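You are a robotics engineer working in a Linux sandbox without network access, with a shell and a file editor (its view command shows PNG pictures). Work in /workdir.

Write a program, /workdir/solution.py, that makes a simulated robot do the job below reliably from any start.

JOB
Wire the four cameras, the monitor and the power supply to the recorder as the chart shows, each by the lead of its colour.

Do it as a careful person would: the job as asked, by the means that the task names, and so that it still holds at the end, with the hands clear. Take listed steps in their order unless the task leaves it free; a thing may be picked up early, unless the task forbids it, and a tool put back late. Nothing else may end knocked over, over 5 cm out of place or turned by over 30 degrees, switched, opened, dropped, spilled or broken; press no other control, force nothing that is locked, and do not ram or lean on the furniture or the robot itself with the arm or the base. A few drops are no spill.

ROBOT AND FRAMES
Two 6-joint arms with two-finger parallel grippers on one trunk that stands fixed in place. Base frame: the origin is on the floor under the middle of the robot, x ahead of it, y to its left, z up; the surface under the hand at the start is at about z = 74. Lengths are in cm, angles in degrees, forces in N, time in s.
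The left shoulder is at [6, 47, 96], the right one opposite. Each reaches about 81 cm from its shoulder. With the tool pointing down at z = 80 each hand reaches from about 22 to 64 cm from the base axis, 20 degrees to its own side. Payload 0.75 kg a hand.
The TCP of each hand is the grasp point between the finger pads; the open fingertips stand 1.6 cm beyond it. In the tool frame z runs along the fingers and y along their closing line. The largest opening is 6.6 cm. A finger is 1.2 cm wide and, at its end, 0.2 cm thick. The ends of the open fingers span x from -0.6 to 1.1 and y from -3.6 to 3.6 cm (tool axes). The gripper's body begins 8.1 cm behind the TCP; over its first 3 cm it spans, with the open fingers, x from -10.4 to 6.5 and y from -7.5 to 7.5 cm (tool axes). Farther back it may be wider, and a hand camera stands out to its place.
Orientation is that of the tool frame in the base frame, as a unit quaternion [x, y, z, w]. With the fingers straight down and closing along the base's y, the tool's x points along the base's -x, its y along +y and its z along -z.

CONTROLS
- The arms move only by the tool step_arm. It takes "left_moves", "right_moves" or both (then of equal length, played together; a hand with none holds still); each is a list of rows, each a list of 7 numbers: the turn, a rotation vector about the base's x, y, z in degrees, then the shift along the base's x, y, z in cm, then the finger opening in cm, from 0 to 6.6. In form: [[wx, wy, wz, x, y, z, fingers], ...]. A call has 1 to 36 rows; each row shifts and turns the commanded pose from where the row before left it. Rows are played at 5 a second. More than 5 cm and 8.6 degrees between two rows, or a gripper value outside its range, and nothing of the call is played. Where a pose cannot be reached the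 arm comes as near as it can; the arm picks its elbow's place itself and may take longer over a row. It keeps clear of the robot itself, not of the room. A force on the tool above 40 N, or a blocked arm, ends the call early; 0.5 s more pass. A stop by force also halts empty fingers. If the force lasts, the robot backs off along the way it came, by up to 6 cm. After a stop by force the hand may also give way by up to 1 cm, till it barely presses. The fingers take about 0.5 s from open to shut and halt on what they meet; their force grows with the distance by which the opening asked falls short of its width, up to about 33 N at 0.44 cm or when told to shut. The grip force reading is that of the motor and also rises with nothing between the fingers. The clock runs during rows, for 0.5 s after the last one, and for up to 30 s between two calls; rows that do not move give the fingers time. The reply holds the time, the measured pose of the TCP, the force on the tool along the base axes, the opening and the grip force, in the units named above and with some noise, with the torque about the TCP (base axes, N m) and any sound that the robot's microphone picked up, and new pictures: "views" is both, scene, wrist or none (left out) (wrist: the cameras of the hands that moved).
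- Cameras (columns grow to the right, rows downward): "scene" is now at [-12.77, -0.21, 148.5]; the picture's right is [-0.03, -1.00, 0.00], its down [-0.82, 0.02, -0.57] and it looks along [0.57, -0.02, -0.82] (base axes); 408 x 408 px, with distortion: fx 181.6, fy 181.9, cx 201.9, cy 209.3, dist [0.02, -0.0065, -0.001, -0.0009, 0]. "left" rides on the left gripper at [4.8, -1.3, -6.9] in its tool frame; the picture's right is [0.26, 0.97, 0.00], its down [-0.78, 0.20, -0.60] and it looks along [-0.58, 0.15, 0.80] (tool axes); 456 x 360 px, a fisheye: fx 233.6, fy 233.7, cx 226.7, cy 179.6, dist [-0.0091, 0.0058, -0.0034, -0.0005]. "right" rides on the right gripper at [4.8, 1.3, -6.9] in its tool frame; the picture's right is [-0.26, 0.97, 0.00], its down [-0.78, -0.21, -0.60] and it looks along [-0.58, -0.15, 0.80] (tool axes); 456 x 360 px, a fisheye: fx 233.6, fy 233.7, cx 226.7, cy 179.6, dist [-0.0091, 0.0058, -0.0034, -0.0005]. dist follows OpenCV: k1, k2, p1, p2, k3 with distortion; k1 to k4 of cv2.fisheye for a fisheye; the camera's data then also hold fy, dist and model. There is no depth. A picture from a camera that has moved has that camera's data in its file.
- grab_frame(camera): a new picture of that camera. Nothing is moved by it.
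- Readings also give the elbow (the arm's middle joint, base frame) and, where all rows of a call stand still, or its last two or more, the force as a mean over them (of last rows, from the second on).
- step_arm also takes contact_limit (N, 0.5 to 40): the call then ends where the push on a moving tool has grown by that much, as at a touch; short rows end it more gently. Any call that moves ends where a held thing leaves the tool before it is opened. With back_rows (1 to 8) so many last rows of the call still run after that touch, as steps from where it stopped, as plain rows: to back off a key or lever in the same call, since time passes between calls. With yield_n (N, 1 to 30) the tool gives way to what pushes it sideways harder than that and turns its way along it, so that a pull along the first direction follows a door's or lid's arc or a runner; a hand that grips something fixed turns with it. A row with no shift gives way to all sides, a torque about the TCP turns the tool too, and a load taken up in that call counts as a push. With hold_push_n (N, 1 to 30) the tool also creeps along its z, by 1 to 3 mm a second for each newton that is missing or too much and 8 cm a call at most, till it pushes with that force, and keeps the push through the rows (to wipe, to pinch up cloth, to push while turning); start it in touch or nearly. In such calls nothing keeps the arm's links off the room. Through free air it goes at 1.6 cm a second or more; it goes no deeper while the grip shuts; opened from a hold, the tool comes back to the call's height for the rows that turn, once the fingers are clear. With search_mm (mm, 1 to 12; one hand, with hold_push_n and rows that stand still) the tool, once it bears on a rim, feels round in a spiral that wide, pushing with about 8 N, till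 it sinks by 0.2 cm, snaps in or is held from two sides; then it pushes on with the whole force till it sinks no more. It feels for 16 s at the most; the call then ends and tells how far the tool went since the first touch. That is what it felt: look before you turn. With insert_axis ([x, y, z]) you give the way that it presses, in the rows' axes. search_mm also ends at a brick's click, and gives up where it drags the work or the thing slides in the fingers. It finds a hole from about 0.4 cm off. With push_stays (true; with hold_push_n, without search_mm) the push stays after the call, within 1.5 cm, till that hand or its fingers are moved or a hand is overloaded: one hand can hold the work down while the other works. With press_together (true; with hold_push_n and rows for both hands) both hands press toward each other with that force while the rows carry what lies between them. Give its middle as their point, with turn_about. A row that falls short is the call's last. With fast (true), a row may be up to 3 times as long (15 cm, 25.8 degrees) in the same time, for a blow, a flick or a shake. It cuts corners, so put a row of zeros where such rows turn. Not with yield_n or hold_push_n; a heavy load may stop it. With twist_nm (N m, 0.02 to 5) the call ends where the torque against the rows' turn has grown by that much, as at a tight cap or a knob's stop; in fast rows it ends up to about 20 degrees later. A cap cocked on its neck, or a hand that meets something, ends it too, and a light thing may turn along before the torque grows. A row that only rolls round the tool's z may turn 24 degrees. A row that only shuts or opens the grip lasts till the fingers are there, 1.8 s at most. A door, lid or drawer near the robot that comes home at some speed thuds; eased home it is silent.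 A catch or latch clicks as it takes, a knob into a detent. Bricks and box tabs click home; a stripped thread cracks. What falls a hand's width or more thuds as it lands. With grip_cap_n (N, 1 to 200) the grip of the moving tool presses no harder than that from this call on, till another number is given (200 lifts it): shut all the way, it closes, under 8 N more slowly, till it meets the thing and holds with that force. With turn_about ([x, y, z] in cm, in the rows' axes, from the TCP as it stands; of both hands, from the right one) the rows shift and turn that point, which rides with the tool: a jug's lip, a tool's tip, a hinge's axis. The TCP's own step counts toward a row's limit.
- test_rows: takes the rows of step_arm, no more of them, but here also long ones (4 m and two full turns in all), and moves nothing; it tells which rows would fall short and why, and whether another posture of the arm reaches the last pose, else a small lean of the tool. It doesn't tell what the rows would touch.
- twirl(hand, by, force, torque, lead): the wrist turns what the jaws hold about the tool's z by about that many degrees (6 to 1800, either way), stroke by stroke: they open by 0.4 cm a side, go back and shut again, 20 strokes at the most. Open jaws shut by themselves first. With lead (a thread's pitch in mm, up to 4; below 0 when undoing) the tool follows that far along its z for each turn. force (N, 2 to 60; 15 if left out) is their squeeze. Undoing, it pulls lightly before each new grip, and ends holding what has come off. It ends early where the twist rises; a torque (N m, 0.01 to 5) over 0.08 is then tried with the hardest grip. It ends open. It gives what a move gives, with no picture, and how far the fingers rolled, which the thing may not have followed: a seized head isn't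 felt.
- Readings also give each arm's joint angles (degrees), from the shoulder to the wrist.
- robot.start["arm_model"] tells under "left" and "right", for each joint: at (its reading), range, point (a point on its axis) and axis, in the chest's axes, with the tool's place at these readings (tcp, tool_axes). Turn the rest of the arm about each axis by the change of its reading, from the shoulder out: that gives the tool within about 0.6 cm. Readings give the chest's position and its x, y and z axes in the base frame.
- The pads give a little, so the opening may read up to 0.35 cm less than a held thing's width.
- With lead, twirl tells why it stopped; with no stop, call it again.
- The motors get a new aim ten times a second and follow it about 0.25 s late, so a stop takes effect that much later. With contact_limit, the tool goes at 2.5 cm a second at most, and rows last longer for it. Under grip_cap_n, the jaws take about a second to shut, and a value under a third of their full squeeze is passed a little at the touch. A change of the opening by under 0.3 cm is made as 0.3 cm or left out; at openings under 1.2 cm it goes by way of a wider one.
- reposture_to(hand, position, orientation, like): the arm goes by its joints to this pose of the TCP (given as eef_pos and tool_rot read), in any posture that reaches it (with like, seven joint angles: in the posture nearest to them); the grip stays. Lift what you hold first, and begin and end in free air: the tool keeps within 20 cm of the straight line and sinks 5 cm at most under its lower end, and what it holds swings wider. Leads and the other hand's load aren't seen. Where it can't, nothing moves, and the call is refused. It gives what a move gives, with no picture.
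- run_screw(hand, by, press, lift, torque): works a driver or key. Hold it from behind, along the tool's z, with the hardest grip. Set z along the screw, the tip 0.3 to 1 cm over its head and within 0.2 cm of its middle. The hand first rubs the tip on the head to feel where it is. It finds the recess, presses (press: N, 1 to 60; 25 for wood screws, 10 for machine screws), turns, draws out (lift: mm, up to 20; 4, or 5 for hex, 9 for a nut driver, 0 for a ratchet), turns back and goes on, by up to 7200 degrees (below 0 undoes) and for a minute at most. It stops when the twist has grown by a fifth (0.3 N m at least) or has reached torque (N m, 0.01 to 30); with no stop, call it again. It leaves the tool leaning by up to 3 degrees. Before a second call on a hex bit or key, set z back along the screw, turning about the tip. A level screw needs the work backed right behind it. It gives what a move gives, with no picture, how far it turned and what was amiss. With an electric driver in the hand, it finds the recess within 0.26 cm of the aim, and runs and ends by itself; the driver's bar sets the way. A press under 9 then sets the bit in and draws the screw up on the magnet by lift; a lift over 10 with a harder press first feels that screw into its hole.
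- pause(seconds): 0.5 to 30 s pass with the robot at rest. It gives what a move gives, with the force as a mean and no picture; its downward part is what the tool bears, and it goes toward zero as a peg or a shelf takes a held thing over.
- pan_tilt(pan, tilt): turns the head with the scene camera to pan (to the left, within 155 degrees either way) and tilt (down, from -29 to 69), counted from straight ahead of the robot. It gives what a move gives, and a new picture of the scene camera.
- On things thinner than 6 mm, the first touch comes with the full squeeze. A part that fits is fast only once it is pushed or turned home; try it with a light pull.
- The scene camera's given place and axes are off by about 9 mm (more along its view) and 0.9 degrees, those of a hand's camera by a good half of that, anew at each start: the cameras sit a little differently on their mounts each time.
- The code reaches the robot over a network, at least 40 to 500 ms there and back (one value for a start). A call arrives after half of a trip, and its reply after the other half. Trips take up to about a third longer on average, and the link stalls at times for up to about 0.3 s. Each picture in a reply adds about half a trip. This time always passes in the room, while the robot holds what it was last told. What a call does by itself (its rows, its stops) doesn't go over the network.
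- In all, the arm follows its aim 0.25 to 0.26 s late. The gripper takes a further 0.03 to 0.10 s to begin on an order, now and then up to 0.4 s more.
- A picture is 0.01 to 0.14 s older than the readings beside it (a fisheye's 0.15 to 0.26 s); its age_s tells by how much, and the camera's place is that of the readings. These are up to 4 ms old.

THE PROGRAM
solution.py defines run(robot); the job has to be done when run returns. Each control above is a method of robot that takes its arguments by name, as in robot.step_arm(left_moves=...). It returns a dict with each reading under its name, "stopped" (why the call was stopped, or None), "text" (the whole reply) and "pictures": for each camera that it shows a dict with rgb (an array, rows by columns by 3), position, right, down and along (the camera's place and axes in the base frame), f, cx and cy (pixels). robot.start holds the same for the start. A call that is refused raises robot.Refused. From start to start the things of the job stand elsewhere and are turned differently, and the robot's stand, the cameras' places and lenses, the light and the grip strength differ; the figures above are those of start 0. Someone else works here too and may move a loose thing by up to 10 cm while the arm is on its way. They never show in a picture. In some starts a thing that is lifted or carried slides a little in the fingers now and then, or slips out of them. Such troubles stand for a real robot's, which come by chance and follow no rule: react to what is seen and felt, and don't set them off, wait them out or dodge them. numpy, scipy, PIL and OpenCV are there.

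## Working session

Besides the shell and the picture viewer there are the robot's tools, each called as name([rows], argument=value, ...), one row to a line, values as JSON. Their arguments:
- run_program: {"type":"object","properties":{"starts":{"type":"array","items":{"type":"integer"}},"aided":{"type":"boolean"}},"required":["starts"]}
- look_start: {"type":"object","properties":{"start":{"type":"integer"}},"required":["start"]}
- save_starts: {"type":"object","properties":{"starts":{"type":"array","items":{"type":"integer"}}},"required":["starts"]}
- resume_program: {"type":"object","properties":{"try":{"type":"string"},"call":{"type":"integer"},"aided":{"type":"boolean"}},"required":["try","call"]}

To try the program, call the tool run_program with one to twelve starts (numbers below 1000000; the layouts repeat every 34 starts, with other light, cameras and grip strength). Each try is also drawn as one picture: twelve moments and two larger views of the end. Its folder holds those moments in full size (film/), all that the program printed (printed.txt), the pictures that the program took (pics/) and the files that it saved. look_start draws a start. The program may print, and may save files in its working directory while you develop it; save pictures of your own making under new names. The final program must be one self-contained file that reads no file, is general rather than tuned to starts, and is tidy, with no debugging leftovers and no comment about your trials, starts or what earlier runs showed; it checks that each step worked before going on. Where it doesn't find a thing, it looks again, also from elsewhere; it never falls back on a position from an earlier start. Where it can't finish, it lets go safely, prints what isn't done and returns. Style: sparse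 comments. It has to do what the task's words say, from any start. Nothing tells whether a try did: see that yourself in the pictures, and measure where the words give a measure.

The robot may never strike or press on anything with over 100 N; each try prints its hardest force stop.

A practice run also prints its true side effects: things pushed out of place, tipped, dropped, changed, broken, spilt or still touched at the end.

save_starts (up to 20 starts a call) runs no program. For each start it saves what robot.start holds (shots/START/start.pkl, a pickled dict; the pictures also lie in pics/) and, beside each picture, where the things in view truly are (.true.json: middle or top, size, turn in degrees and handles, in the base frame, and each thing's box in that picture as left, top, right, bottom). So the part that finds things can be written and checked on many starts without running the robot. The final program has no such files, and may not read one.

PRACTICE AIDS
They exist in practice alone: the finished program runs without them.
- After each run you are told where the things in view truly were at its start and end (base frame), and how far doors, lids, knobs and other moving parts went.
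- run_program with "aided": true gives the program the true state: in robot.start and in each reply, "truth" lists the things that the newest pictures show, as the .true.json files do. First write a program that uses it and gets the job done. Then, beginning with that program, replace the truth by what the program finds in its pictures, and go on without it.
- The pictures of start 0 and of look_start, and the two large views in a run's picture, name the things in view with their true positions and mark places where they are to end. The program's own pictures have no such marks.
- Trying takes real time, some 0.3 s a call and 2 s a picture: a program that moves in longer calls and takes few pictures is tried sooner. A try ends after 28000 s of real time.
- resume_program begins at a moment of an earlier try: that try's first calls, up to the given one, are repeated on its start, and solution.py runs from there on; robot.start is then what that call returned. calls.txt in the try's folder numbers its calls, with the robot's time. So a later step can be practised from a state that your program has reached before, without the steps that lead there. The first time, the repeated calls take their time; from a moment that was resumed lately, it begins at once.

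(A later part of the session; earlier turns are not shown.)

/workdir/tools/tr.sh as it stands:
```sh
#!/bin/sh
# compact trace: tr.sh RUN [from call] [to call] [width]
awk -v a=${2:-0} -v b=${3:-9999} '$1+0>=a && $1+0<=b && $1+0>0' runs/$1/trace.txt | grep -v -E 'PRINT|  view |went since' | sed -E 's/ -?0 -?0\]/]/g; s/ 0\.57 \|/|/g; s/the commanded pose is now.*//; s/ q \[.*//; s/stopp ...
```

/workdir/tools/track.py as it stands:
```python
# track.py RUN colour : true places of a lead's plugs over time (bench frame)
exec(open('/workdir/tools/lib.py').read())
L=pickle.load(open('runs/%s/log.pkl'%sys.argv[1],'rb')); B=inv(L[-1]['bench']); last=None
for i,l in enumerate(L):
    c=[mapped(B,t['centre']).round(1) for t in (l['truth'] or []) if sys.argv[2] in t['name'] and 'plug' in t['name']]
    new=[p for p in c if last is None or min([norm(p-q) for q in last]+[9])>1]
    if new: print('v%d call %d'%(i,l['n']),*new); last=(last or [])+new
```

```bash
cd /workdir && grep -n -E '!!|advance|shift \(|next_lead|cord_hold|direct|take|lay \(|fit_for|enter|push_home' runs/037_start6/trace.txt | grep -n -i -E 'white|VIDEO|monitor|fit_for|enter|push_home|take|lay' | awk -F: '$3+0>300' | cut -d: -f3- | cut -c1-230 | sed -n 1,110p
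```

```text
305  575 take (<right p5 l0 f180 s0.0 o2.0> [-9.50 -35.25 0.30 | 110 -0 0] ) -> [-9.62 -34.76 0.30 | 110 -0 0] width 0.36 tool [-9.94 -35.00 0.40 | 110 -0 1]
336  626 take (<right p5 l0 f0 s0.0 o2.0> [-11.30 -32.10 0.30 | -60 -0 0] ) -> [-11.38 -31.90 0.30 | -60 -0 0] width 0.31 tool [-11.63 -32.17 0.39 | -60 -0 -0]
367  677 take (<right p5 l0 f0 s0.0 o2.0> [-13.10 -31.95 0.30 | -60 -0 0] ) -> [-13.06 -31.78 0.30 | -60 -0 0] width 0.34 tool [-13.30 -31.99 0.43 | -59 -0 -0]
400  730 take (<right p5 l0 f0 s0.0 o2.0> [-14.00 -30.00 0.30 | -60 -0 0] ) -> [-13.61 -29.97 0.30 | -60 -0 0] width 0.26 tool [-13.77 -30.04 0.44 | -60 0 -0]
415  760 take (<right p12 l6 f0 s-0.3 o2.4> [-10.07 -38.27 0.75 | -62 -0 17] ) -> [-10.17 -37.85 1.21 | -62 -5 11] width 1.09 tool [-10.00 -37.81 1.15 | -62 -5 0]
417  764 fit_for (supply ) -> True tip [-0.37 -0.04 -0.71] rel [ 1. 12.  0.]
421  772 enter (supply) -> True -0.17 0.09 0.31 | 0.05 0.03 0.31
430  785 push_home () -> False 0.22 0.08 -0.10 | 0.25 0.07 -0.11 | 0.35 0.07 -0.16 | 0.54 0.10 -0.16 <-0 3 0>! | 0.54 0.07 -0.17! | 0.59 0.20 -0.23 <2 0 1>! | 0.59 0.14 -0.24 <1 -2 1>! | 1.36 0.02 -0.02 <-0 5 1> | 1.16 0.13 -0.09
434  791 fit_for (supply ) -> False tip [ 0.4  -0.02 -0.8 ] rel [1. 8. 0.]
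438  797 lay (held 1.09 supply) -> None
451  817 take (<right p35 l0 f0 s0.0 o2.4> [-4.99 -36.59 0.53 | -48 2 2] ) -> [-5.30 -35.99 0.89 | -46 -2 10] width 1.09 tool [-5.08 -35.98 0.98 | -46 -1 1]
453  821 fit_for (supply ) -> True tip [ 0.03 -0.05 -0.43] rel [-0. 35. -0.]
458  832 enter (supply) -> True -0.01 -0.05 -0.62 | -1.17 -0.33 -1.30 | -0.49 -0.36 0.29 | -0.50 -0.23 0.15 | -0.13 0.15 0.17
463  840 push_home () -> True -0.08 0.12 -0.02 | -0.03 0.10 -0.01 | 0.00 0.09 -0.01 | 0.44 0.07 0.30 <-0 4 -0> | 0.46 0.12 0.30
470  853 next_lead ((red white green)) -> (red (CAM A CH 2))
479  868 take (<left p20 l0 f0 s0.0 o2.6> [-16.19 22.31 0.67 | 91 -1 2] ) -> [-16.18 22.47 0.46 | 90 -1 3] width 1.30 tool [-16.45 22.45 0.64 | 90 -0 1]
481  873 fit_for (CAM A ) -> True tip [ 0.04 -0.01 -0.33] rel [-1. 20.  1.]
486  883 enter (CAM A) -> True -0.05 -0.18 0.61 | -0.01 -0.03 0.41 | 0.16 0.08 0.12
490  889 push_home () -> True 0.69 0.02 -0.00 | 1.04 0.04 -0.00 | 1.27 0.07 -0.02 | 1.24 0.05 -0.02
501  910 take (<right p35 l0 f0 s0.0 o2.6> [-17.70 -10.65 0.43 | -86 -3 -5] ) -> [-17.68 -10.70 0.46 | -88 1 -1] width 1.30 tool [-17.98 -10.73 0.72 | -88 0 -0]
503  914 fit_for (CH 2 ) -> True tip [ 0.12 -0.   -0.24] rel [ 2. 35. -1.]
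507  922 enter (CH 2) -> True -0.13 -0.35 0.17 | 0.16 -0.07 0.18
512  930 push_home () -> True 0.51 -0.06 -0.04 | 0.56 -0.10 -0.02 | 0.55 -0.01 -0.04! | 1.08 -0.04 0.18 <1 3 -1>! | 1.11 -0.03 0.18
519  943 next_lead ((white green)) -> (white (monitor VIDEO))
519  943 == advance white monitor 0
521  945 direct (white [-19.94 28.31 0.45 | 89 -8 -10] monitor 9) -> None
521  945 cord_hold (white [-19.94 28.31 0.45 | 89 -8 -10] -10.05 True) -> (<left p5 l6 f0 s-2.6 o2.0> [-19.94 28.31 0.45 | 89 -8 -10])
529  958 take (<left p5 l6 f0 s-2.6 o2.0> [-19.94 28.31 0.45 | 89 -8 -10] ) -> [-20.01 28.12 0.47 | 90 1 1] width 0.62 tool [-19.55 28.31 0.72 | 90 -0 -1]
533  966 shift (white [-19.94 28.31 0.45 | 89 -8 -10] monitor) -> None
533  966 == advance white monitor 0
535  970 direct (white [-12.65 25.92 0.33 | 79 2 -14] monitor 9) -> <left p12 l-12 f0 s-0.3 o3.2>
543  983 take (<left p12 l-12 f0 s-0.3 o3.2> [-12.65 25.92 0.33 | 79 2 -14] ) -> [-12.92 25.57 0.89 | 77 -7 -0] width 2.03 tool [-13.38 25.66 0.98 | 76 -7 0]
545  987 fit_for (monitor ) -> True tip [-0.51  0.   -0.58] rel [-0.  9. -1.]
549  995 enter (monitor) -> True -0.17 0.00 0.52 | 0.05 0.02 0.28
558 1008 push_home () -> False 0.23 -0.02 -0.07 | 0.24 -0.02 -0.07 | 0.38 -0.09 -0.10 | 0.67 -0.06 -0.22 <0 3 -0> | 0.64 -0.08 -0.24 <-2 1 -0>! | 0.70 0.00 -0.27! | 0.70 -0.02 -0.34 <-1 -2 -0>! | 1.96 -0.01 -0.26 <1 6 -1> | 1.57 0
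562 1014 fit_for (monitor ) -> False tip [ 0.95 -0.01 -0.93] rel [-1. 12. -0.]
562 1014 !! plug_in (held 2.03 monitor False) the white plug sits badly in the fingers
566 1020 lay (held 2.03 monitor) -> None
566 1020 == advance white monitor 1
568 1022 direct (white [-7.66 32.97 0.43 | 17 0 11] monitor 9) -> <left p12 l12 f0 s-0.3 o3.2>
576 1036 take (<left p12 l12 f0 s-0.3 o3.2> [-7.66 32.97 0.43 | 17 0 11] ) -> [-7.62 32.84 0.54 | 17 -2 1] width 2.03 tool [-7.53 32.82 0.65 | 17 0 0]
578 1039 fit_for (monitor ) -> True tip [-0.46  0.03 -0.16] rel [-0. 12. -0.]
583 1049 enter (monitor) -> True 0.56 0.11 -0.80 | -0.73 0.25 -1.59 | -0.02 0.05 0.58 | -0.01 0.12 0.28 | 0.24 -0.01 0.08
587 1055 push_home () -> True 0.41 -0.09 -0.09 | 0.77 -0.12 -0.13 | 0.89 -0.11 -0.10! | 0.89 -0.10 -0.09
589 1058 == advance white VIDEO 0
599 1074 direct (white [-20.76 -0.74 0.43 | -89 5 5] VIDEO 9) -> <left p20 l-12 f0 s0.0 o3.2>
607 1088 take (<left p20 l-12 f0 s0.0 o3.2> [-20.76 -0.74 0.43 | -89 5 5] ) -> [-20.83 -0.39 0.85 | -88 -4 -0] width 2.00 tool [-20.54 -0.45 1.17 | -88 -4 0]
609 1092 fit_for (VIDEO ) -> True tip [-0.38  0.01 -0.21] rel [ 3. 11. -2.]
621 1120 enter (VIDEO) -> False -0.10 -0.05 0.58 | -0.08 0.31 0.34 | 0.05 -0.07 0.28 | 0.08 -0.07 0.29 | -0.09 0.19 0.05 | -0.08 0.20 -0.02 | 0.01 -0.07 -0.06 | -0.08 -0.01 -0.10 | -0.10 0.29 -0.32 | -0.08 0.10 -0.61
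624 1123 !! plug_in (held 2.00 VIDEO False) the white plug does not show clearly in the fingers
628 1130 lay (held 2.00 VIDEO) -> None
628 1130 == advance white VIDEO 1
630 1132 direct (white [-12.02 3.67 0.41 | -58 2 1] VIDEO 9) -> <left p20 l0 f0 s0.2 o3.2>
637 1148 take (<left p20 l0 f0 s0.2 o3.2> [-12.02 3.67 0.41 | -58 2 1] ) -> [-11.89 3.66 0.40 | -60 0 -2] width 1.90 tool [-12.48 3.39 0.63 | -60 0 -0]
639 1152 fit_for (VIDEO ) -> True tip [ 0.49  0.05 -0.52] rel [-0. 23.  1.]
651 1180 enter (VIDEO) -> False -2.65 0.31 -1.82 | -0.23 -0.61 0.64 | -0.16 0.05 0.15 <-2 0 0> | -0.14 0.04 0.17 <-2 1 -0> | -0.22 0.23 0.08 | -0.09 0.03 0.09 | -0.07 0.03 0.08 | -0.03 0.02 0.06 <-2 1 -0> | -0.11 0.01 0.00 | -0.14
654 1184 !! plug_in (held 1.90 VIDEO False) the white plug does not show clearly in the fingers
658 1190 lay (held 1.90 VIDEO) -> None
658 1190 == advance white VIDEO 2
660 1192 cord_hold (white [-7.82 8.27 0.41 | -39 -2 9] 9.47 True) -> (<left p5 l0 f180 s0.0 o1.5> [-12.50 12.00 0.30 | 140 -0 0])
669 1207 take (<left p5 l0 f180 s0.0 o1.5> [-12.50 12.00 0.30 | 140 -0 0] ) -> [-12.50 12.02 0.30 | 140 -0 0] width 0.31 tool [-12.97 11.77 0.46 | 139 0 -0]
673 1214 shift (white [-7.82 8.27 0.41 | -39 -2 9] VIDEO) -> None
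673 1214 == advance white VIDEO 0
675 1216 direct (white [-11.35 4.68 0.44 | -63 -3 15] VIDEO 9) -> <left p28 l19 f0 s0.0 o3.2>
682 1234 take (<left p28 l19 f0 s0.0 o3.2> [-11.35 4.68 0.44 | -63 -3 15] ) -> [-11.57 4.76 0.57 | -61 -4 -5] width 2.05 tool [-11.56 5.03 0.93 | -62 -0 1]
683 1236 !! plug_in (held 2.05 VIDEO False) the white plug slipped out
685 1239 == advance white VIDEO 1
687 1243 direct (white [-10.19 6.03 0.29 | -52 1 19] VIDEO 9) -> <left p35 l19 f0 s0.0 o3.2>
691 1252 !! take (<left p35 l19 f0 s0.0 o3.2> [-10.19 6.03 0.29 | -52 1 19] ) the white plug is not where it seemed to be
693 1258 == advance white VIDEO 2
695 1262 cord_hold (white [-10.43 5.55 0.43 | -56 -2 16] 15.68 True) -> (<left p5 l6 f0 s-2.6 o2.0> [-10.43 5.55 0.43 | -56 -2 16])
701 1272 !! take (<left p5 l6 f0 s-2.6 o2.0> [-10.43 5.55 0.43 | -56 -2 16] ) the left hand was held up
704 1277 == advance white VIDEO 3
706 1280 cord_hold (white [-10.72 5.15 0.46 | -58 0 16] 16.09 True) -> (<left p5 l6 f0 s-2.6 o2.0> [-10.72 5.15 0.46 | -58 0 16])
714 1297 take (<left p5 l6 f0 s-2.6 o2.0> [-10.72 5.15 0.46 | -58 0 16] ) -> [-10.95 5.20 0.56 | -55 -1 -4] width 0.60 tool [-11.37 4.83 0.67 | -56 0 0]
718 1304 shift (white [-10.72 5.15 0.46 | -58 0 16] VIDEO) -> None
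718 1304 == advance white VIDEO 0
720 1307 direct (white [-9.61 2.13 0.44 | -65 -2 19] VIDEO 9) -> <left p12 l19 f0 s-0.3 o3.2>
727 1321 take (<left p12 l19 f0 s-0.3 o3.2> [-9.61 2.13 0.44 | -65 -2 19] ) -> [-9.62 2.08 0.41 | -61 2 -1] width 2.05 tool [-9.75 1.84 0.75 | -61 1 0]
729 1326 fit_for (VIDEO ) -> True tip [-0.49  0.03 -0.05] rel [ 1. 10.  0.]
739 1349 enter (VIDEO) -> False -2.10 0.53 -1.14 | -0.01 -0.19 0.46 | -0.02 0.40 0.02 | -0.04 0.23 -0.14 | -0.01 0.11 -0.16 | -0.02 0.13 -0.28 | -0.02 -0.08 -0.40 | -0.03 0.16 -0.44 | -0.03 0.06 -0.66
742 1352 fit_for (VIDEO ) -> True tip [-0.37  0.08 -0.07] rel [-1. 14.  3.]
749 1368 enter (VIDEO) -> True -2.18 0.62 -1.91 | -0.14 -0.15 0.61 | -0.09 -0.01 0.20 | -0.14 0.16 0.13 | -0.09 0.06 0.06 | 0.12 -0.03 0.00
758 1380 push_home () -> False 0.17 -0.04 0.00 | 0.17 -0.03 0.02 | 0.13 -0.05 0.02! | 0.35 -0.04 -0.33 <-1 3 -0> | 0.26 -0.11 -0.36 <-3 1 -0>! | 0.28 -0.04 -0.35! | 0.33 -0.09 -0.36! | 0.50 -0.06 -0.68 <-0 4 0>! | 0.32 -0.33 -0.55
761 1384 !! plug_in (held 2.05 VIDEO False) the white plug does not show clearly in the fingers
765 1391 lay (held 2.05 VIDEO) -> None
783 1422 take (<left p5 l26 f0 s-2.6 o2.0> [-25.37 18.72 0.63 | 97 -0 2] ) -> [-25.28 18.50 0.77 | 97 -2 3] width 0.57 tool [-25.00 18.68 0.75 | 97 -0 0]
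795 1446 take (<left p20 l0 f0 s0.0 o2.6> [-12.99 26.03 0.79 | 83 -3 2] ) -> [-13.01 26.08 0.56 | 81 -7 3] width 1.30 tool [-13.34 26.12 0.69 | 81 0 0]
797 1450 fit_for (CAM B ) -> True tip [ 0.09 -0.02 -0.46] rel [-1. 22.  0.]
802 1461 enter (CAM B) -> True -0.61 -0.17 -1.11 | -0.10 -0.22 0.52 | 0.00 0.09 0.24 | 0.26 0.07 0.20
805 1465 push_home () -> True 0.74 0.00 -0.02 | 1.19 -0.02 0.01 | 1.19 -0.03 0.00
818 1488 take (<right p35 l-12 f0 s0.0 o2.6> [-20.67 -16.75 0.89 | -91 -0 -0] ) -> [-20.51 -16.66 0.59 | -92 -0 -1] width 1.27 tool [-20.26 -16.99 0.72 | -93 1 0]
820 1493 fit_for (CH 1 ) -> True tip [ 0.28  0.01 -0.16] rel [ 1. 31. -0.]
824 1501 enter (CH 1) -> True -0.07 -0.10 0.41 | 0.27 -0.04 0.20
830 1510 push_home () -> True 0.56 -0.08 0.03 | 0.58 -0.15 0.04 | 0.75 -0.01 0.05! | 1.01 -0.04 0.16 <1 3 -1>! | 1.14 -0.07 0.16 <-2 1 -1>! | 1.14 -0.05 0.17
```

```bash
cd /workdir && grep -E 'fit v[0-9]+ white.*shows|enter \((VIDEO|monitor)|white plug' runs/037_start6/trace.txt | cut -c1-200; cat tools/crop.py
```

```text
545  987     fit v155 white [-8.78 32.30 5.32 | 2 2 0] score 0.62 (m 0.93 f 0.42 s 0.06 sh 0.52 sur 4) shows 9.1 true [-8.5 32.7  5.1] 2 7
547  990     fit v156 white [-4.32 32.66 4.40 | 0 2 -0] score 0.60 (m 0.68 f 0.54 s 0.00 sh 0.53 sur 1) shows 9.1 true [-4.  33.   4.1] 0 4
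549  995 enter (monitor) -> True -0.17 0.00 0.52 | 0.05 0.02 0.28
562 1014     fit v157 white [-9.71 32.19 6.96 | 0 1 -1] score 0.62 (m 0.85 f 0.53 s 0.11 sh 0.67 sur 2) shows 9.0 true [-9.6 32.5  6.9] -1 4
562 1014 !! plug_in (held 2.03 monitor False) the white plug sits badly in the fingers
566 1020 PRINT monitor: the white plug sits badly in the fingers
578 1039     fit v161 white [-9.01 32.30 5.31 | 1 2 -0] score 0.68 (m 0.77 f 0.58 s 0.00 sh 0.61 sur 0) shows 13.6 true [-8.9 32.7  5.1] -1 3
580 1042     fit v162 white [-4.42 32.53 4.27 | 0 1 -0] score 0.62 (m 0.50 f 0.76 s 0.00 sh 0.65 sur 1) shows 9.9 true [-4.3 32.9  4.2] -1 0
583 1049 enter (monitor) -> True 0.56 0.11 -0.80 | -0.73 0.25 -1.59 | -0.02 0.05 0.58 | -0.01 0.12 0.28 | 0.24 -0.01 0.08
609 1092     fit v170 white [-9.57 9.46 4.68 | -4 7 4] score 0.61 (m 0.48 f 0.78 s 0.01 sh 0.56 sur 4) shows 14.2 true [-9.1  9.8  4.4] 0 2
611 1095     fit v171 white [-3.85 9.25 4.56 | 1 -4 -1] score 0.67 (m 0.63 f 0.76 s 0.00 sh 0.58 sur 6) shows 11.7 true [-3.5  9.7  4.3] 3 -4
621 1120 enter (VIDEO) -> False -0.10 -0.05 0.58 | -0.08 0.31 0.34 | 0.05 -0.07 0.28 | 0.08 -0.07 0.29 | -0.09 0.19 0.05 | -0.08 0.20 -0.02 | 0.01 -0.07 -0.06 | -0.08 -0.01 -0.10 | -0.10 0.29 -0.32 | 
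624 1123     fit v172 white [-8.94 9.25 6.02 | 2 11 -0] score 0.35 (m 0.80 f 0.19 s 0.26 sh 0.57 sur 3) shows 11.6 true [-8.5  9.6  5.9] 2 10
624 1123 !! plug_in (held 2.00 VIDEO False) the white plug does not show clearly in the fingers
628 1130 PRINT VIDEO: the white plug does not show clearly in the fingers
639 1152     fit v176 white [-9.37 9.42 5.61 | -0 -5 0] score 0.55 (m 0.71 f 0.51 s 0.12 sh 0.58 sur 1) shows 10.5 true [-8.9  9.7  5.4] -1 -4
641 1155     fit v177 white [-4.17 9.35 4.46 | 0 -1 -0] score 0.55 (m 0.63 f 0.47 s 0.00 sh 0.57 sur 0) shows 10.1 true [-3.8  9.8  4.2] 0 1
651 1180 enter (VIDEO) -> False -2.65 0.31 -1.82 | -0.23 -0.61 0.64 | -0.16 0.05 0.15 <-2 0 0> | -0.14 0.04 0.17 <-2 1 -0> | -0.22 0.23 0.08 | -0.09 0.03 0.09 | -0.07 0.03 0.08 | -0.03 0.02 0.06 <-2 1
654 1184     fit v178 white [-9.21 9.00 5.27 | -0 2 2] score 0.46 (m 0.69 f 0.29 s 0.03 sh 0.59 sur 2) shows 7.2 true [-8.8  9.3  5.1] -1 3
654 1184 !! plug_in (held 1.90 VIDEO False) the white plug does not show clearly in the fingers
658 1190 PRINT VIDEO: the white plug does not show clearly in the fingers
683 1236 !! plug_in (held 2.05 VIDEO False) the white plug slipped out
683 1236 PRINT VIDEO: the white plug slipped out
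691 1252 !! take (<left p35 l19 f0 s0.0 o3.2> [-10.19 6.03 0.29 | -52 1 19] ) the white plug is not where it seemed to be
691 1252 PRINT VIDEO: the white plug is not where it seemed to be
729 1326     fit v197 white [-8.96 9.30 5.05 | -1 1 0] score 0.70 (m 0.70 f 0.71 s 0.00 sh 0.58 sur 1) shows 12.8 true [-8.6  9.6  4.8] -1 -1
731 1328     fit v198 white [-4.45 9.24 4.70 | -0 -0 -0] score 0.57 (m 0.52 f 0.63 s 0.00 sh 0.60 sur 1) shows 11.1 true [-4.2  9.5  4.5] 0 -2
739 1349 enter (VIDEO) -> False -2.10 0.53 -1.14 | -0.01 -0.19 0.46 | -0.02 0.40 0.02 | -0.04 0.23 -0.14 | -0.01 0.11 -0.16 | -0.02 0.13 -0.28 | -0.02 -0.08 -0.40 | -0.03 0.16 -0.44 | -0.03 0.06 -0.66
742 1352     fit v199 white [-9.15 9.19 5.78 | 1 -3 -2] score 0.68 (m 0.73 f 0.65 s 0.00 sh 0.59 sur 2) shows 12.5 true [-8.6  9.5  5.5] 0 -1
744 1355     fit v200 white [-4.23 9.28 5.55 | 0 -0 -1] score 0.61 (m 0.65 f 0.57 s 0.00 sh 0.61 sur 1) shows 10.8 true [-3.8  9.6  5.3] -1 3
749 1368 enter (VIDEO) -> True -2.18 0.62 -1.91 | -0.14 -0.15 0.61 | -0.09 -0.01 0.20 | -0.14 0.16 0.13 | -0.09 0.06 0.06 | 0.12 -0.03 0.00
761 1384     fit v201 white [-8.98 9.22 6.37 | -2 31 0] score 0.23 (m 0.68 f 0.00 s 0.20 sh 0.63 sur 3) shows 11.5 true [-8.5  9.5  6.2] -1 20
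761 1384 !! plug_in (held 2.05 VIDEO False) the white plug does not show clearly in the fingers
765 1391 PRINT VIDEO: the white plug does not show clearly in the fingers
# crop.py RUN:VIEW ... : enlarged middle of the views, with the fits
exec(open('/workdir/tools/lib.py').read())
tiles=[]; logs={}
for a in sys.argv[1:]:
    r,i=a.split(':'); L=logs.setdefault(r,None) or pickle.load(open('runs/%s/log.pkl'%r,'rb')); logs[r]=L; l=L[int(i)]
    v=View.__new__(View); v.__dict__.update(l['view']); f=l['fits'][-1]; c=v.project(f[3][:3,3]).astype(int); s=3; h=52
    x0,y0=np.clip(c-h,0,(456-2*h,360-2*h)); img=cv2.resize(v.rgb[y0:y0+2*h,x0:x0+2*h],None,fx=s,fy=s,interpolation=cv2.INTER_CUBIC)
    E=SHAPES[KINDS[f[0]]].edges(mapped(inv(f[3]),v.T[:3,3]))
    for p in (v.project(mapped(f[3],E[:,:3]))-(x0,y0)+.5)*s: cv2.circle(img,tuple(p.astype(int)),1,(255,0,255),-1)
    img=img[::-1,::-1].copy(); cv2.putText(img,a[-9:],(2,12),0,.45,(255,255,0)); tiles.append(img)
while len(tiles)%4: tiles.append(tiles[0]*0)
cv2.imwrite('v/a.png',np.vstack([np.hstack(tiles[i:i+4]) for i in range(0,len(tiles),4)])[...,::-1])
```

```bash
cd /workdir && for s in 0 3 4 7 10 13 20 21 24 27 31; do echo "--- $s"; grep -E '!!' runs/037_start$s/trace.txt | sed -E 's/\(.*\) //' | cut -c1-110; done
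```

```text
--- 0
256  492 !! pick the grip on the red plug is 1.08 cm wide
281  545 !! pick the grip on the red plug is 1.08 cm wide
303  597 !! pick the grip on the red plug is 1.08 cm wide
327  644 !! pick the grip on the red plug is 1.08 cm wide
338  668 !! shift the grip on the red lead is 0.00 cm wide
366  718 !! pick the grip on the red plug is 1.08 cm wide
392  769 !! pick the grip on the red plug is 1.08 cm wide
419  824 !! pick the grip on the red plug is 1.12 cm wide
490  965 !! pick the grip on the white plug is 1.08 cm wide
564 1100 !! take the green plug is not where it seemed to be
643 1255 !! take there is no room for the hand
698 1378 !! pick the grip on the red plug is 1.08 cm wide
721 1426 !! pick the grip on the red plug is 1.08 cm wide
744 1471 !! pick the grip on the red plug is 1.08 cm wide
755 1492 !! shift the grip on the red lead is 1.01 cm wide
--- 3
 27   52 !! take there is no room for the hand
106  207 !! shift the grip on the blue lead is 0.00 cm wide
195  375 !! plug_in the black plug sits badly in the fingers
318  610 !! shift the grip on the white lead is 0.00 cm wide
--- 4
 73  125 !! pick the grip on the black plug is 0.00 cm wide
225  404 !! pick the grip on the red plug is 1.07 cm wide
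--- 7
123  212 !! take the right hand was held up
229  396 !! plug_in the yellow plug sits badly in the fingers
423  738 !! plug_in the green plug slipped out
--- 10
 77  134 !! plug_in the black plug sits badly in the fingers
119  215 !! shift the grip on the yellow lead is 0.00 cm wide
131  238 !! pick the grip on the yellow plug is 1.08 cm wide
137  254 !! take there is no room for the hand
352  656 !! plug_in the white plug does not show clearly in the fingers
--- 13
 83  138 !! shift the grip on the black lead is 0.00 cm wide
263  460 !! plug_in the red plug slipped out
299  514 !! plug_in the red plug sits badly in the fingers
--- 20
--- 21
 45   71 !! take there is no room for the hand
256  431 !! pick the grip on the red plug is 1.48 cm wide
--- 24
 45   85 !! plug_in the black plug sits badly in the fingers
--- 27
165  287 !! take the blue plug is not where it seemed to be
173  307 !! take the blue plug is not where it seemed to be
--- 31
 96  203 !! shift the grip on the black lead is 0.96 cm wide
150  312 !! plug_in the black plug does not show clearly in the fingers
198  400 !! plug_in the black plug sits badly in the fingers
286  606 !! take the yellow plug is not where it seemed to be
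312  678 !! shift the grip on the yellow lead is 1.08 cm wide
324  704 !! pick the grip on the yellow plug is 1.08 cm wide
346  756 !! take there is no room for the hand
358  786 !! pick the grip on the yellow plug is 1.08 cm wide
481 1047 !! shift the white lead is not in sight
501 1081 !! shift the white lead is not in sight
520 1112 !! shift the white lead is not in sight
540 1146 !! shift the white lead is not in sight
652 1371 !! plug_in the yellow plug does not go into CAM C
703 1464 !! shift the white lead is not in sight
723 1499 !! shift the white lead is not in sight
742 1530 !! shift no hand can get at the white lead
```

```bash
cd /workdir && for d in runs/037_start* runs/033_start*; do awk -v d=${d#runs/} '/== advance/{c=$5;p=$6} c=="white" && / take \(/{ if ($0 ~ /s-2.6/ || $0 ~ / 0.30 \|/) next; s=$0; sub(/.*take \(/,"",s); sub(/ \[.*\) ->/,"",s); sub(/ tool.*/,"",s); printf "\n%s %s %s", d,p,s} c=="white" && /fit_for/{s=$0; sub(/.*-> /,"",s); if(!(seen[NR-0]++)) printf " | %s", s} c=="white" && /enter \(/{s=$0; sub(/.*-> /,"",s); n=gsub(/\|/,"|",s); printf " E%s%d", substr(s,1,1),n} c=="white" && /push_home/{s=$0; sub(/.*-> /,"",s); n=gsub(/\|/,"|",s); printf " P%s%d", substr(s,1,1),n}' $d/trace.txt; done | sed -E 's/ +/ /g; s/True tip//g; s/_start/_/' | cut -c1-200
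```

```text
037_0 monitor <left p20 l0 f0 s0.0 o3.2> [-19.91 27.53 0.73 | 88 0 -0] width 1.87 |  [ 0.15 0.01 -0.4 ] rel [-1. 22. 1.] ET2 PT2
037_0 VIDEO <left p35 l6 f0 s0.0 o2.7> [-19.23 -3.73 0.66 | -99 2 -1] width 1.08
037_0 VIDEO <left p28 l12 f0 s-0.3 o2.7> [-13.45 4.65 0.59 | -53 -2 -2] width 1.98 |  [-0.6 0.02 0.13] rel [-4. 28. 5.] ET1 PT2
037_10 monitor <left p12 l-12 f0 s-0.3 o3.2> [-12.56 26.21 0.88 | 84 -11 1] width 1.90
037_10 monitor <left p20 l0 f0 s0.0 o3.2> [-7.93 30.29 0.67 | 29 -4 0] width 1.89 |  [-0.12 0.02 -0.46] rel [-1. 21. 1.] ET3 PT1
037_10 VIDEO <left p28 l12 f0 s0.0 o2.7> [-13.03 -5.11 1.77 | -76 -10 12] width 1.90 |  [-0.02 0.01 -0.17] rel [ 1. 25. 0.] ET3 PT2
037_13 monitor <left p12 l-6 f0 s-0.3 o3.2> [-17.62 29.69 0.81 | 82 -5 1] width 1.91 |  [-0.2 0. -0.36] rel [-1. 16. -1.] ET2 PT5
037_13 VIDEO <left p20 l12 f0 s0.2 o2.7> [-16.64 -1.32 0.68 | -80 -2 -2] width 1.97 |  [0.4 0.07 0.2 ] rel [-1. 23. 5.] ET4 PT4
037_20 monitor <left p12 l0 f0 s-0.3 o3.2> [-19.86 31.02 0.61 | 86 -1 -4] width 1.89 |  [-0.21 0. -0.58] rel [-1. 6. -1.] ET2 PT8
037_20 VIDEO <left p20 l-12 f0 s0.0 o3.2> [-22.78 -0.47 0.91 | -97 -5 -1] width 1.98 |  [-0.02 0.04 -0.34] rel [ 1. 11. -1.] |  [-0.02 -0.03 -0.3 ] rel [ 0. 10. -1.] ET2 PT6
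037_21 monitor <left p12 l6 f0 s-0.3 o3.2> [-23.90 31.94 0.59 | 95 2 -1] width 1.87 |  [-0.42 -0.01 -0.26] rel [-1. 9. 0.] ET2 PT5
037_21 VIDEO <left p20 l0 f0 s0.0 o2.7> [-22.79 0.16 0.73 | -98 2 -3] width 1.87 |  [ 0.04 0.04 -0.49] rel [ 1. 22. 0.] ET1 PT7
037_24 monitor <left p20 l0 f0 s0.0 o3.2> [-21.22 30.31 0.55 | 108 2 -4] width 1.90 |  [ 0.19 -0.04 -0.28] rel [-2. 20. 1.] ET2 PT2
037_24 VIDEO <left p35 l12 f0 s-0.3 o2.7> [-19.46 -3.11 0.76 | -101 6 -3] width 2.03 |  [-0.49 0.01 0.14] rel [-1. 31. 2.] ET1 PT2
037_27 monitor <left p20 l0 f0 s0.0 o3.2> [-21.27 34.12 0.80 | 92 -2 1] width 1.89 |  [ 0.12 0.01 -0.43] rel [-1. 21. -0.] ET2 PT2
037_27 VIDEO <left p35 l0 f0 s0.0 o2.7> [-23.09 -1.64 0.25 | -104 4 -2] width 1.89 |  [ 0.61 0.02 -0.57] rel [ 2. 29. -2.] ET1 PT2
037_3 monitor <left p12 l-6 f0 s-0.3 o3.2> [-16.76 27.20 0.78 | 96 1 -6] width 1.90 |  [-0.35 0. -0.44] rel [-2. 14. 1.] ET2 PT6
037_3 VIDEO <left p20 l12 f0 s0.0 o3.2> [-19.54 -2.55 0.65 | -99 2 -2] width 2.02 |  [ 0.06 0.05 -0.21] rel [-0. 21. 2.] ET3 PT2
037_4 monitor <left p20 l6 f0 s0.0 o3.2> [-23.14 37.92 0.52 | 116 3 -2] width 1.92 |  [ 0.16 0. -0.25] rel [-1. 21. 2.] ET2 PT1
037_4 VIDEO <left p35 l0 f0 s0.0 o3.2> [-9.05 -1.68 0.75 | -61 -6 -1] width 1.89 |  [ 0.06 0.01 -0.23] rel [ 0. 35. 0.] ET2 PT2
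037_6 monitor <left p12 l-12 f0 s-0.3 o3.2> [-12.92 25.57 0.89 | 77 -7 -0] width 2.03 |  [-0.51 0. -0.58] rel [-0. 9. -1.] ET1 PF8 | False tip [ 0.95 -0.01 -0.93] rel [-1. 12. -0.]
037_6 monitor <left p12 l12 f0 s-0.3 o3.2> [-7.62 32.84 0.54 | 17 -2 1] width 2.03 |  [-0.46 0.03 -0.16] rel [-0. 12. -0.] ET4 PT3
037_6 VIDEO <left p20 l-12 f0 s0.0 o3.2> [-20.83 -0.39 0.85 | -88 -4 -0] width 2.00 |  [-0.38 0.01 -0.21] rel [ 3. 11. -2.] EF9
037_6 VIDEO <left p20 l0 f0 s0.2 o3.2> [-11.89 3.66 0.40 | -60 0 -2] width 1.90 |  [ 0.49 0.05 -0.52] rel [-0. 23. 1.] EF10
037_6 VIDEO <left p28 l19 f0 s0.0 o3.2> [-11.57 4.76 0.57 | -61 -4 -5] width 2.05
037_6 VIDEO <left p35 l19 f0 s0.0 o3.2> [-10.19 6.03 0.29 | -52 1 19] ) the white plug is not where it seemed to be
037_6 VIDEO <left p12 l19 f0 s-0.3 o3.2> [-9.62 2.08 0.41 | -61 2 -1] width 2.05 |  [-0.49 0.03 -0.05] rel [ 1. 10. 0.] EF8 |  [-0.37 0.08 -0.07] rel [-1. 14. 3.] ET5 PF8
037_7 monitor <left p12 l6 f0 s-0.3 o3.2> [-19.44 31.83 0.67 | 90 -1 -1] width 1.89 |  [-0.06 0.07 -0.72] rel [ 1. 8. -0.] ET1 PT10
037_7 VIDEO <left p20 l12 f0 s0.0 o3.2> [-11.91 -0.92 0.56 | -72 0 -5] width 2.04 |  [-0.18 0.06 -0.09] rel [-1. 21. 3.] ET2 PT4
033_0 monitor <left p20 l0 f0 s0.0 o3.2> [-19.92 27.40 0.72 | 86 -2 -4] width 1.87 |  [ 0.24 0.03 -0.39] rel [-1. 21. -0.] ET4 PT2
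033_0 VIDEO <left p35 l0 f0 s0.0 o2.7> [-22.03 -0.76 0.80 | -96 -3 -0] width 1.87 |  [ 0.11 0.01 -0. ] rel [ 0. 36. 0.] ET4 PT2
033_13 monitor <left p12 l0 f0 s-0.3 o3.2> [-17.46 30.82 0.81 | 86 -5 3] width 1.88 | False tip [-0.48 0.02 -0.31] rel [-0. -3. 0.]
033_13 monitor <left p12 l12 f0 s-0.3 o3.2> [-8.22 31.88 0.53 | 23 -0 0] width 2.03 |  [-0.38 0.07 -0.25] rel [-0. 13. 2.] ET2 PT3
033_13 VIDEO <left p20 l0 f0 s0.2 o2.7> [-16.32 -2.15 0.90 | -79 -8 -1] width 1.90 |  [ 0.36 0.02 -0.07] rel [-0. 15. -1.] ET4 PT5
033_4 monitor <left p20 l6 f0 s0.0 o3.2> [-23.54 37.53 0.49 | 127 2 -1] width 1.89 |  [ 0.34 0.04 -0.1 ] rel [-0. 25. 2.] |  [ 0.42 0.04 -0.37] rel [-2. 21. 3.] ET3 PT4
033_4 VIDEO <left p35 l0 f0 s0.2 o3.2> [-17.13 -2.17 0.65 | -115 1 -2] width 1.89 | False tip [ 0.16 -0. 0.07] rel [ 1. 35. -1.]
033_4 VIDEO <left p28 l0 f0 s0.0 o2.7> [-9.84 3.61 0.94 | -15 -16 -10] width 1.89 |  [ 0.16 0.02 -0.67] rel [ 1. 22. 0.]
033_4 VIDEO <left p28 l-33 f0 s0.2 o3.2> [-9.00 7.55 1.69 | -1 -22 -29] width 0.00
033_4 VIDEO <left p35 l-26 f0 s0.0 o3.2> [-8.31 7.58 1.14 | -5 -19 -24] width 1.89 |  [-0.75 -0.08 -0.26] rel [ 0. 34. -1.]
033_4 monitor <left p20 l0 f0 s-0.3 o3.2> [-1.72 32.38 3.63 | 2 4 -4] width 1.89 PF6 |  [ 0.14 -0. -0.39] rel [-2. 26. 1.] ET7 PT3
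033_4 VIDEO <left p28 l-26 f0 s0.0 o3.2> [-8.19 9.08 1.53 | 4 -21 -21] width 1.89 |  [-0.2 0.03 -0.15] rel [-1. 22. -1.] ET2 PT3
033_6 monitor <left p12 l-12 f0 s-0.3 o3.2> [-12.61 25.57 0.76 | 69 -4 -1] width 2.03 |  [-0.27 -0. -0.1 ] rel [ 2. 11. -1.] ET3 PT3
033_6 VIDEO <left p20 l-12 f0 s0.0 o3.2> [-21.79 -1.03 0.79 | -94 -4 -1] width 2.03 |  [-0.27 -0.03 -0.09] rel [ 1. 20. -2.] ET4 PT2
033_7 monitor <left p12 l6 f0 s-0.3 o3.2> [-19.45 31.97 0.82 | 86 -5 2] width 1.93 |  [-0.4 0.03 -0.45] rel [ 0. 15. 1.] |  [-0.46 0.11 -0.66] rel [0. 8. 1.] |  [-0.33 0.05 -0.53] rel [-1. 14. 1.] ET3
033_7 VIDEO <left p12 l-12 f0 s-0.3 o3.2> [-22.81 -0.16 0.90 | -96 -5 -1] width 1.97 |  [-0.31 -0.01 -0.6 ] rel [ 1. 12. -2.] ET2 PT5
```

```bash
cd /workdir && python3 tools/crop.py 037_start6:170 037_start6:171 037_start6:172 037_start6:176 037_start6:177 037_start6:178 037_start6:197 037_start6:198 037_start6:199 037_start6:200 037_start6:201 037_start6:162
```

```text
(no output)
```

View /workdir/v/a.png

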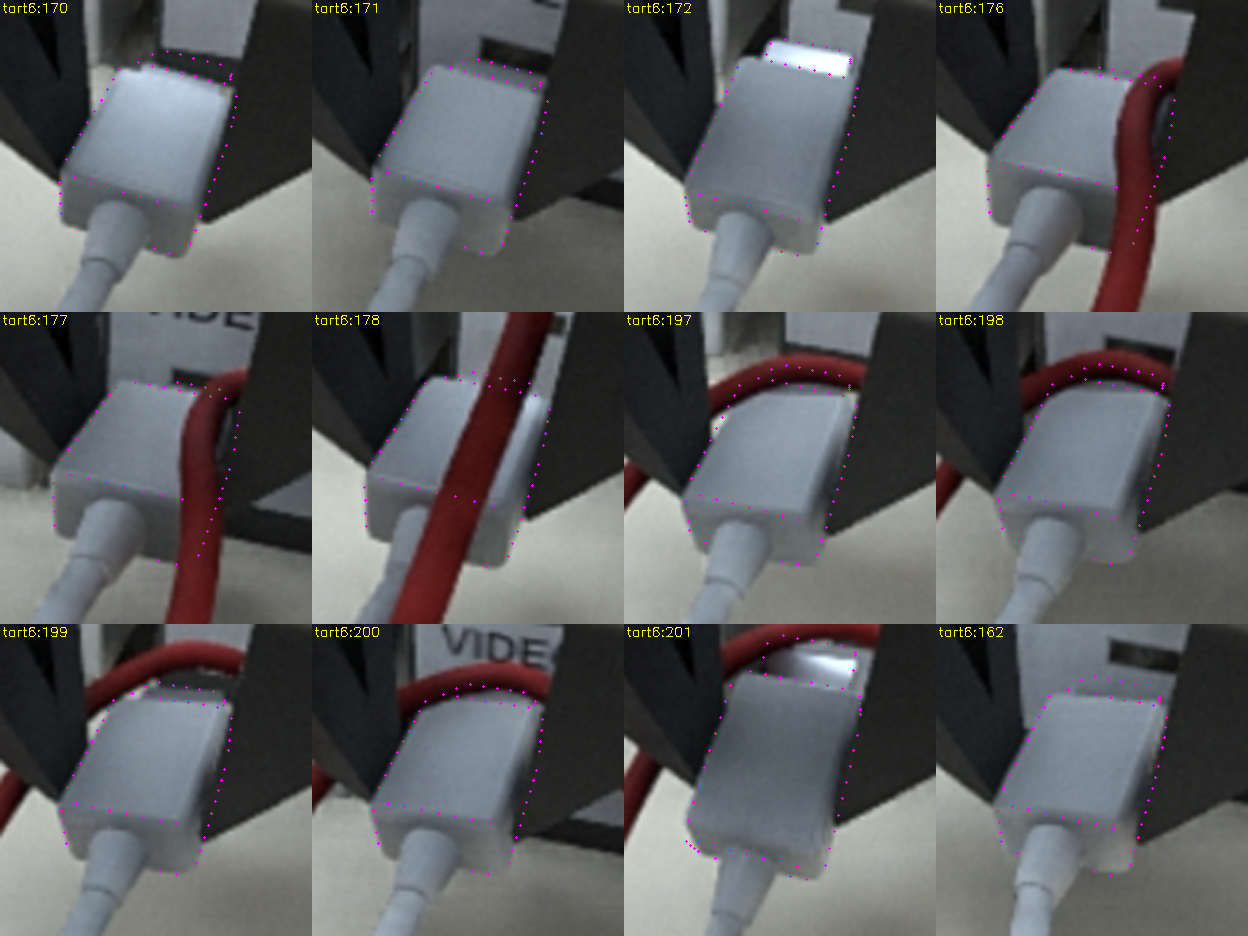

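```bash
cd /workdir && tools/tr.sh 037_start0 44 90 260 | grep -v survey; python3 tools/track.py 037_start0 blue; tools/tr.sh 037_start0 600 640 200 | grep -E 'inspect|advance|\. '; grep -n -E 'pop' runs/037_start*/trace.txt | cut -c1-150
```

```text
 44 88 take (<right p20 l0 f0 s0.0 o2.6> [-12.82 -26.57 0.66 | -91 -1 1] ) -> [-12.78 -26.62 0.50 | -90 1 1] width 1.30 tool [-13.11 -26.52 0.69 | -90]
 44 88 pick (<right p20 l0 f0 s0.0 o2.6>) -> held 1.30
 46 93 fit v14 blue [-9.45 -23.95 5.45 | -1 -5 1] 0.86 (m 0.78 f 1.00 s 0.04 sh 0.50 sur 1) shows 10.6 true [-10.4 -24.1 5.7] -1 -3
 46 93 fit_for (CAM D ) -> True tip [ 0. 0.02 -0.32] rel [ 1. 22. -1.]
 48 95 fit v15 blue [-4.79 -24.23 4.21 | 0 1 -0] 0.96 (m 0.96 f 1.00 s 0.03 sh 0.52 sur 1) shows 10.1 true [ -5.7 -24.4 4.5] 0 2
 51 103 enter (CAM D) -> True -0.08 0.07 0.60 | 0.07 0.07 0.14 | 0.38 0.02 0.15
 53 106 . heard: snap 
 54 107 push_home () -> True 0.74 0.04 -0.01 | 1.09 0.09 -0.01 | 1.17 0.01 0.02
 56 110 plug_in (held 1.30 CAM D False) -> None
 56 110 == advance blue CH 3 0
 59 116 fit v16 blue [-15.89 10.62 1.26 | 79 -3 -1] 0.95 (m 0.93 f 1.00 s 0.01 sur 2) true [-16.4 10.6 0.8] 80 0
 59 116 find (blue CH 3) -> [-15.89 10.62 1.26 | 79 -3 -1]
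 59 116 direct (CH 3 9) -> <right p35 l0 f0 s0.0 o2.6>
 62 128 fit v17 blue [-15.87 10.38 0.72 | 80 -2 0] 0.98 (m 1.00 f 1.00 s 0.00 sur 4) true [-16.5 10.6 0.7] 80 0
 64 130 fit v18 blue [-15.79 10.47 0.60 | 80 -1 -0] 0.94 (m 0.89 f 1.00 s 0.00 sur 0) true [-16.5 10.6 0.6] 80 0
 67 134 . 1 (right hand): F passed its limit at 40 N (the readings are from after the
 68 135 take (<right p35 l0 f0 s0.0 o2.6> [-15.89 10.62 1.26 | 79 -3 -1] ) -> [-15.79 10.47 0.60 | 80 -1 -0] width 1.30 tool [-15.85 10.48 0.78 | 80]
 68 135 pick (<right p35 l0 f0 s0.0 o2.6>) -> held 1.30
 70 141 fit v19 blue [-9.79 -1.76 6.14 | 1 -15 -1] 1.00 (m 1.00 f 1.00 s 0.00 sh 0.47 sur 1) shows 9.6 true [-10.5 -2. 6.1] 1 -13
 70 141 fit_for (CH 3 ) -> True tip [ 0.01 0. -0.26] rel [-1. 36. 0.]
 72 144 fit v20 blue [-4.25 -1.65 4.52 | -1 3 0] 0.74 (m 0.95 f 1.00 s 0.47 sh 0.47 sur 1) shows 9.8 true [-5. -2. 4.6] -1 5
 76 154 enter (CH 3) -> True -0.09 -0.06 0.53 | -0.11 0.26 0.38 | 0.09 0.03 0.17 | 0.30 0.02 0.17
 80 160 . heard: snap 
 81 161 push_home () -> True 0.54 0.06 -0.01 | 0.68 0.14 -0.01 | 0.99 0.22 -0.00 | 1.24 0.28 0.10 <-0 3 -0> | 1.26 0.08 0.06
 83 164 plug_in (held 1.30 CH 3 False) -> None
 88 173 next_lead ((black yellow red white green)) -> (black (supply 48 V))
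 88 173 == advance black supply 0
v0 call 4 [-14.6   8.6   0.5] [ -3.1 -34.3   0.5]
v11 call 38 [-15.4  17.1   0.5] [-14.  -26.9   0.5]
v14 call 46 [-16.2  11.6   0.5] [-10.5 -24.2   5.4]
v15 call 48 [ -5.8 -24.5   4.2]
v16 call 59 [-16.6  10.4   0.5] [ -2.4 -24.3   3.6]
v19 call 70 [-10.5  -2.    6. ]
v20 call 72 [-5.  -2.   4.4]
v21 call 85 [-2.1 -2.1  3.6]
v103 call 410 [-16.6 -25.9   1. ]
v109 call 436 [-14.3 -22.2   0.7]
v113 call 451 [-13.1 -17.1   0.7]
v143 call 581 [ -5.2 -19.7   0.7]
v146 call 591 [-10.9  -2.5   2.3]
600 1175 . heard: snap 4 (right hand): the arm was blocked; 
605 1184 inspect (black supply) -> [-1.46 -32.45 3.62 | -0 1 1]
611 1191 inspect (blue CAM D) -> None
613 1194 inspect (yellow CAM C) -> [-1.43 -16.55 3.64 | 2 1 1]
615 1197 inspect (black 48 V) -> [-1.43 -9.28 3.60 | -1 1 2]
617 1200 inspect (yellow CH 4) -> [-1.39 -5.32 3.64 | -1 0 2]
619 1202 inspect (blue CH 3) -> [-1.44 -1.77 3.59 | 0 1 0]
619 1202 fit v155 green [-1.42 5.39 3.58 | 1 1 0] 0.79 (m 0.62 f 0.97 s 0.00 sh 0.21 sur 0) true [-2. 5.1 3.6] -1 0
621 1205 fit v156 green [-1.41 5.46 3.59 | 0 1 0] 0.89 (m 0.78 f 1.00 s 0.00 sur 1) true [-2. 5.1 3.6] -1 0
621 1205 inspect (green CH 1) -> [-1.41 5.46 3.59 | 0 1 0]
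621 1205 inspect (white VIDEO) -> [-1.52 9.43 3.58 | -1 1 -0]
621 1205 inspect (green CAM B) -> [-1.51 16.54 3.57 | -1]
624 1214 inspect (white monitor) -> [-1.51 32.46 3.60 | 2 2 0]
629 1224 == advance blue CAM D 0
635 1231 inspect (blue CAM D) -> None
runs/037_start0/trace.txt:396:406  796    . heard: pop 
```

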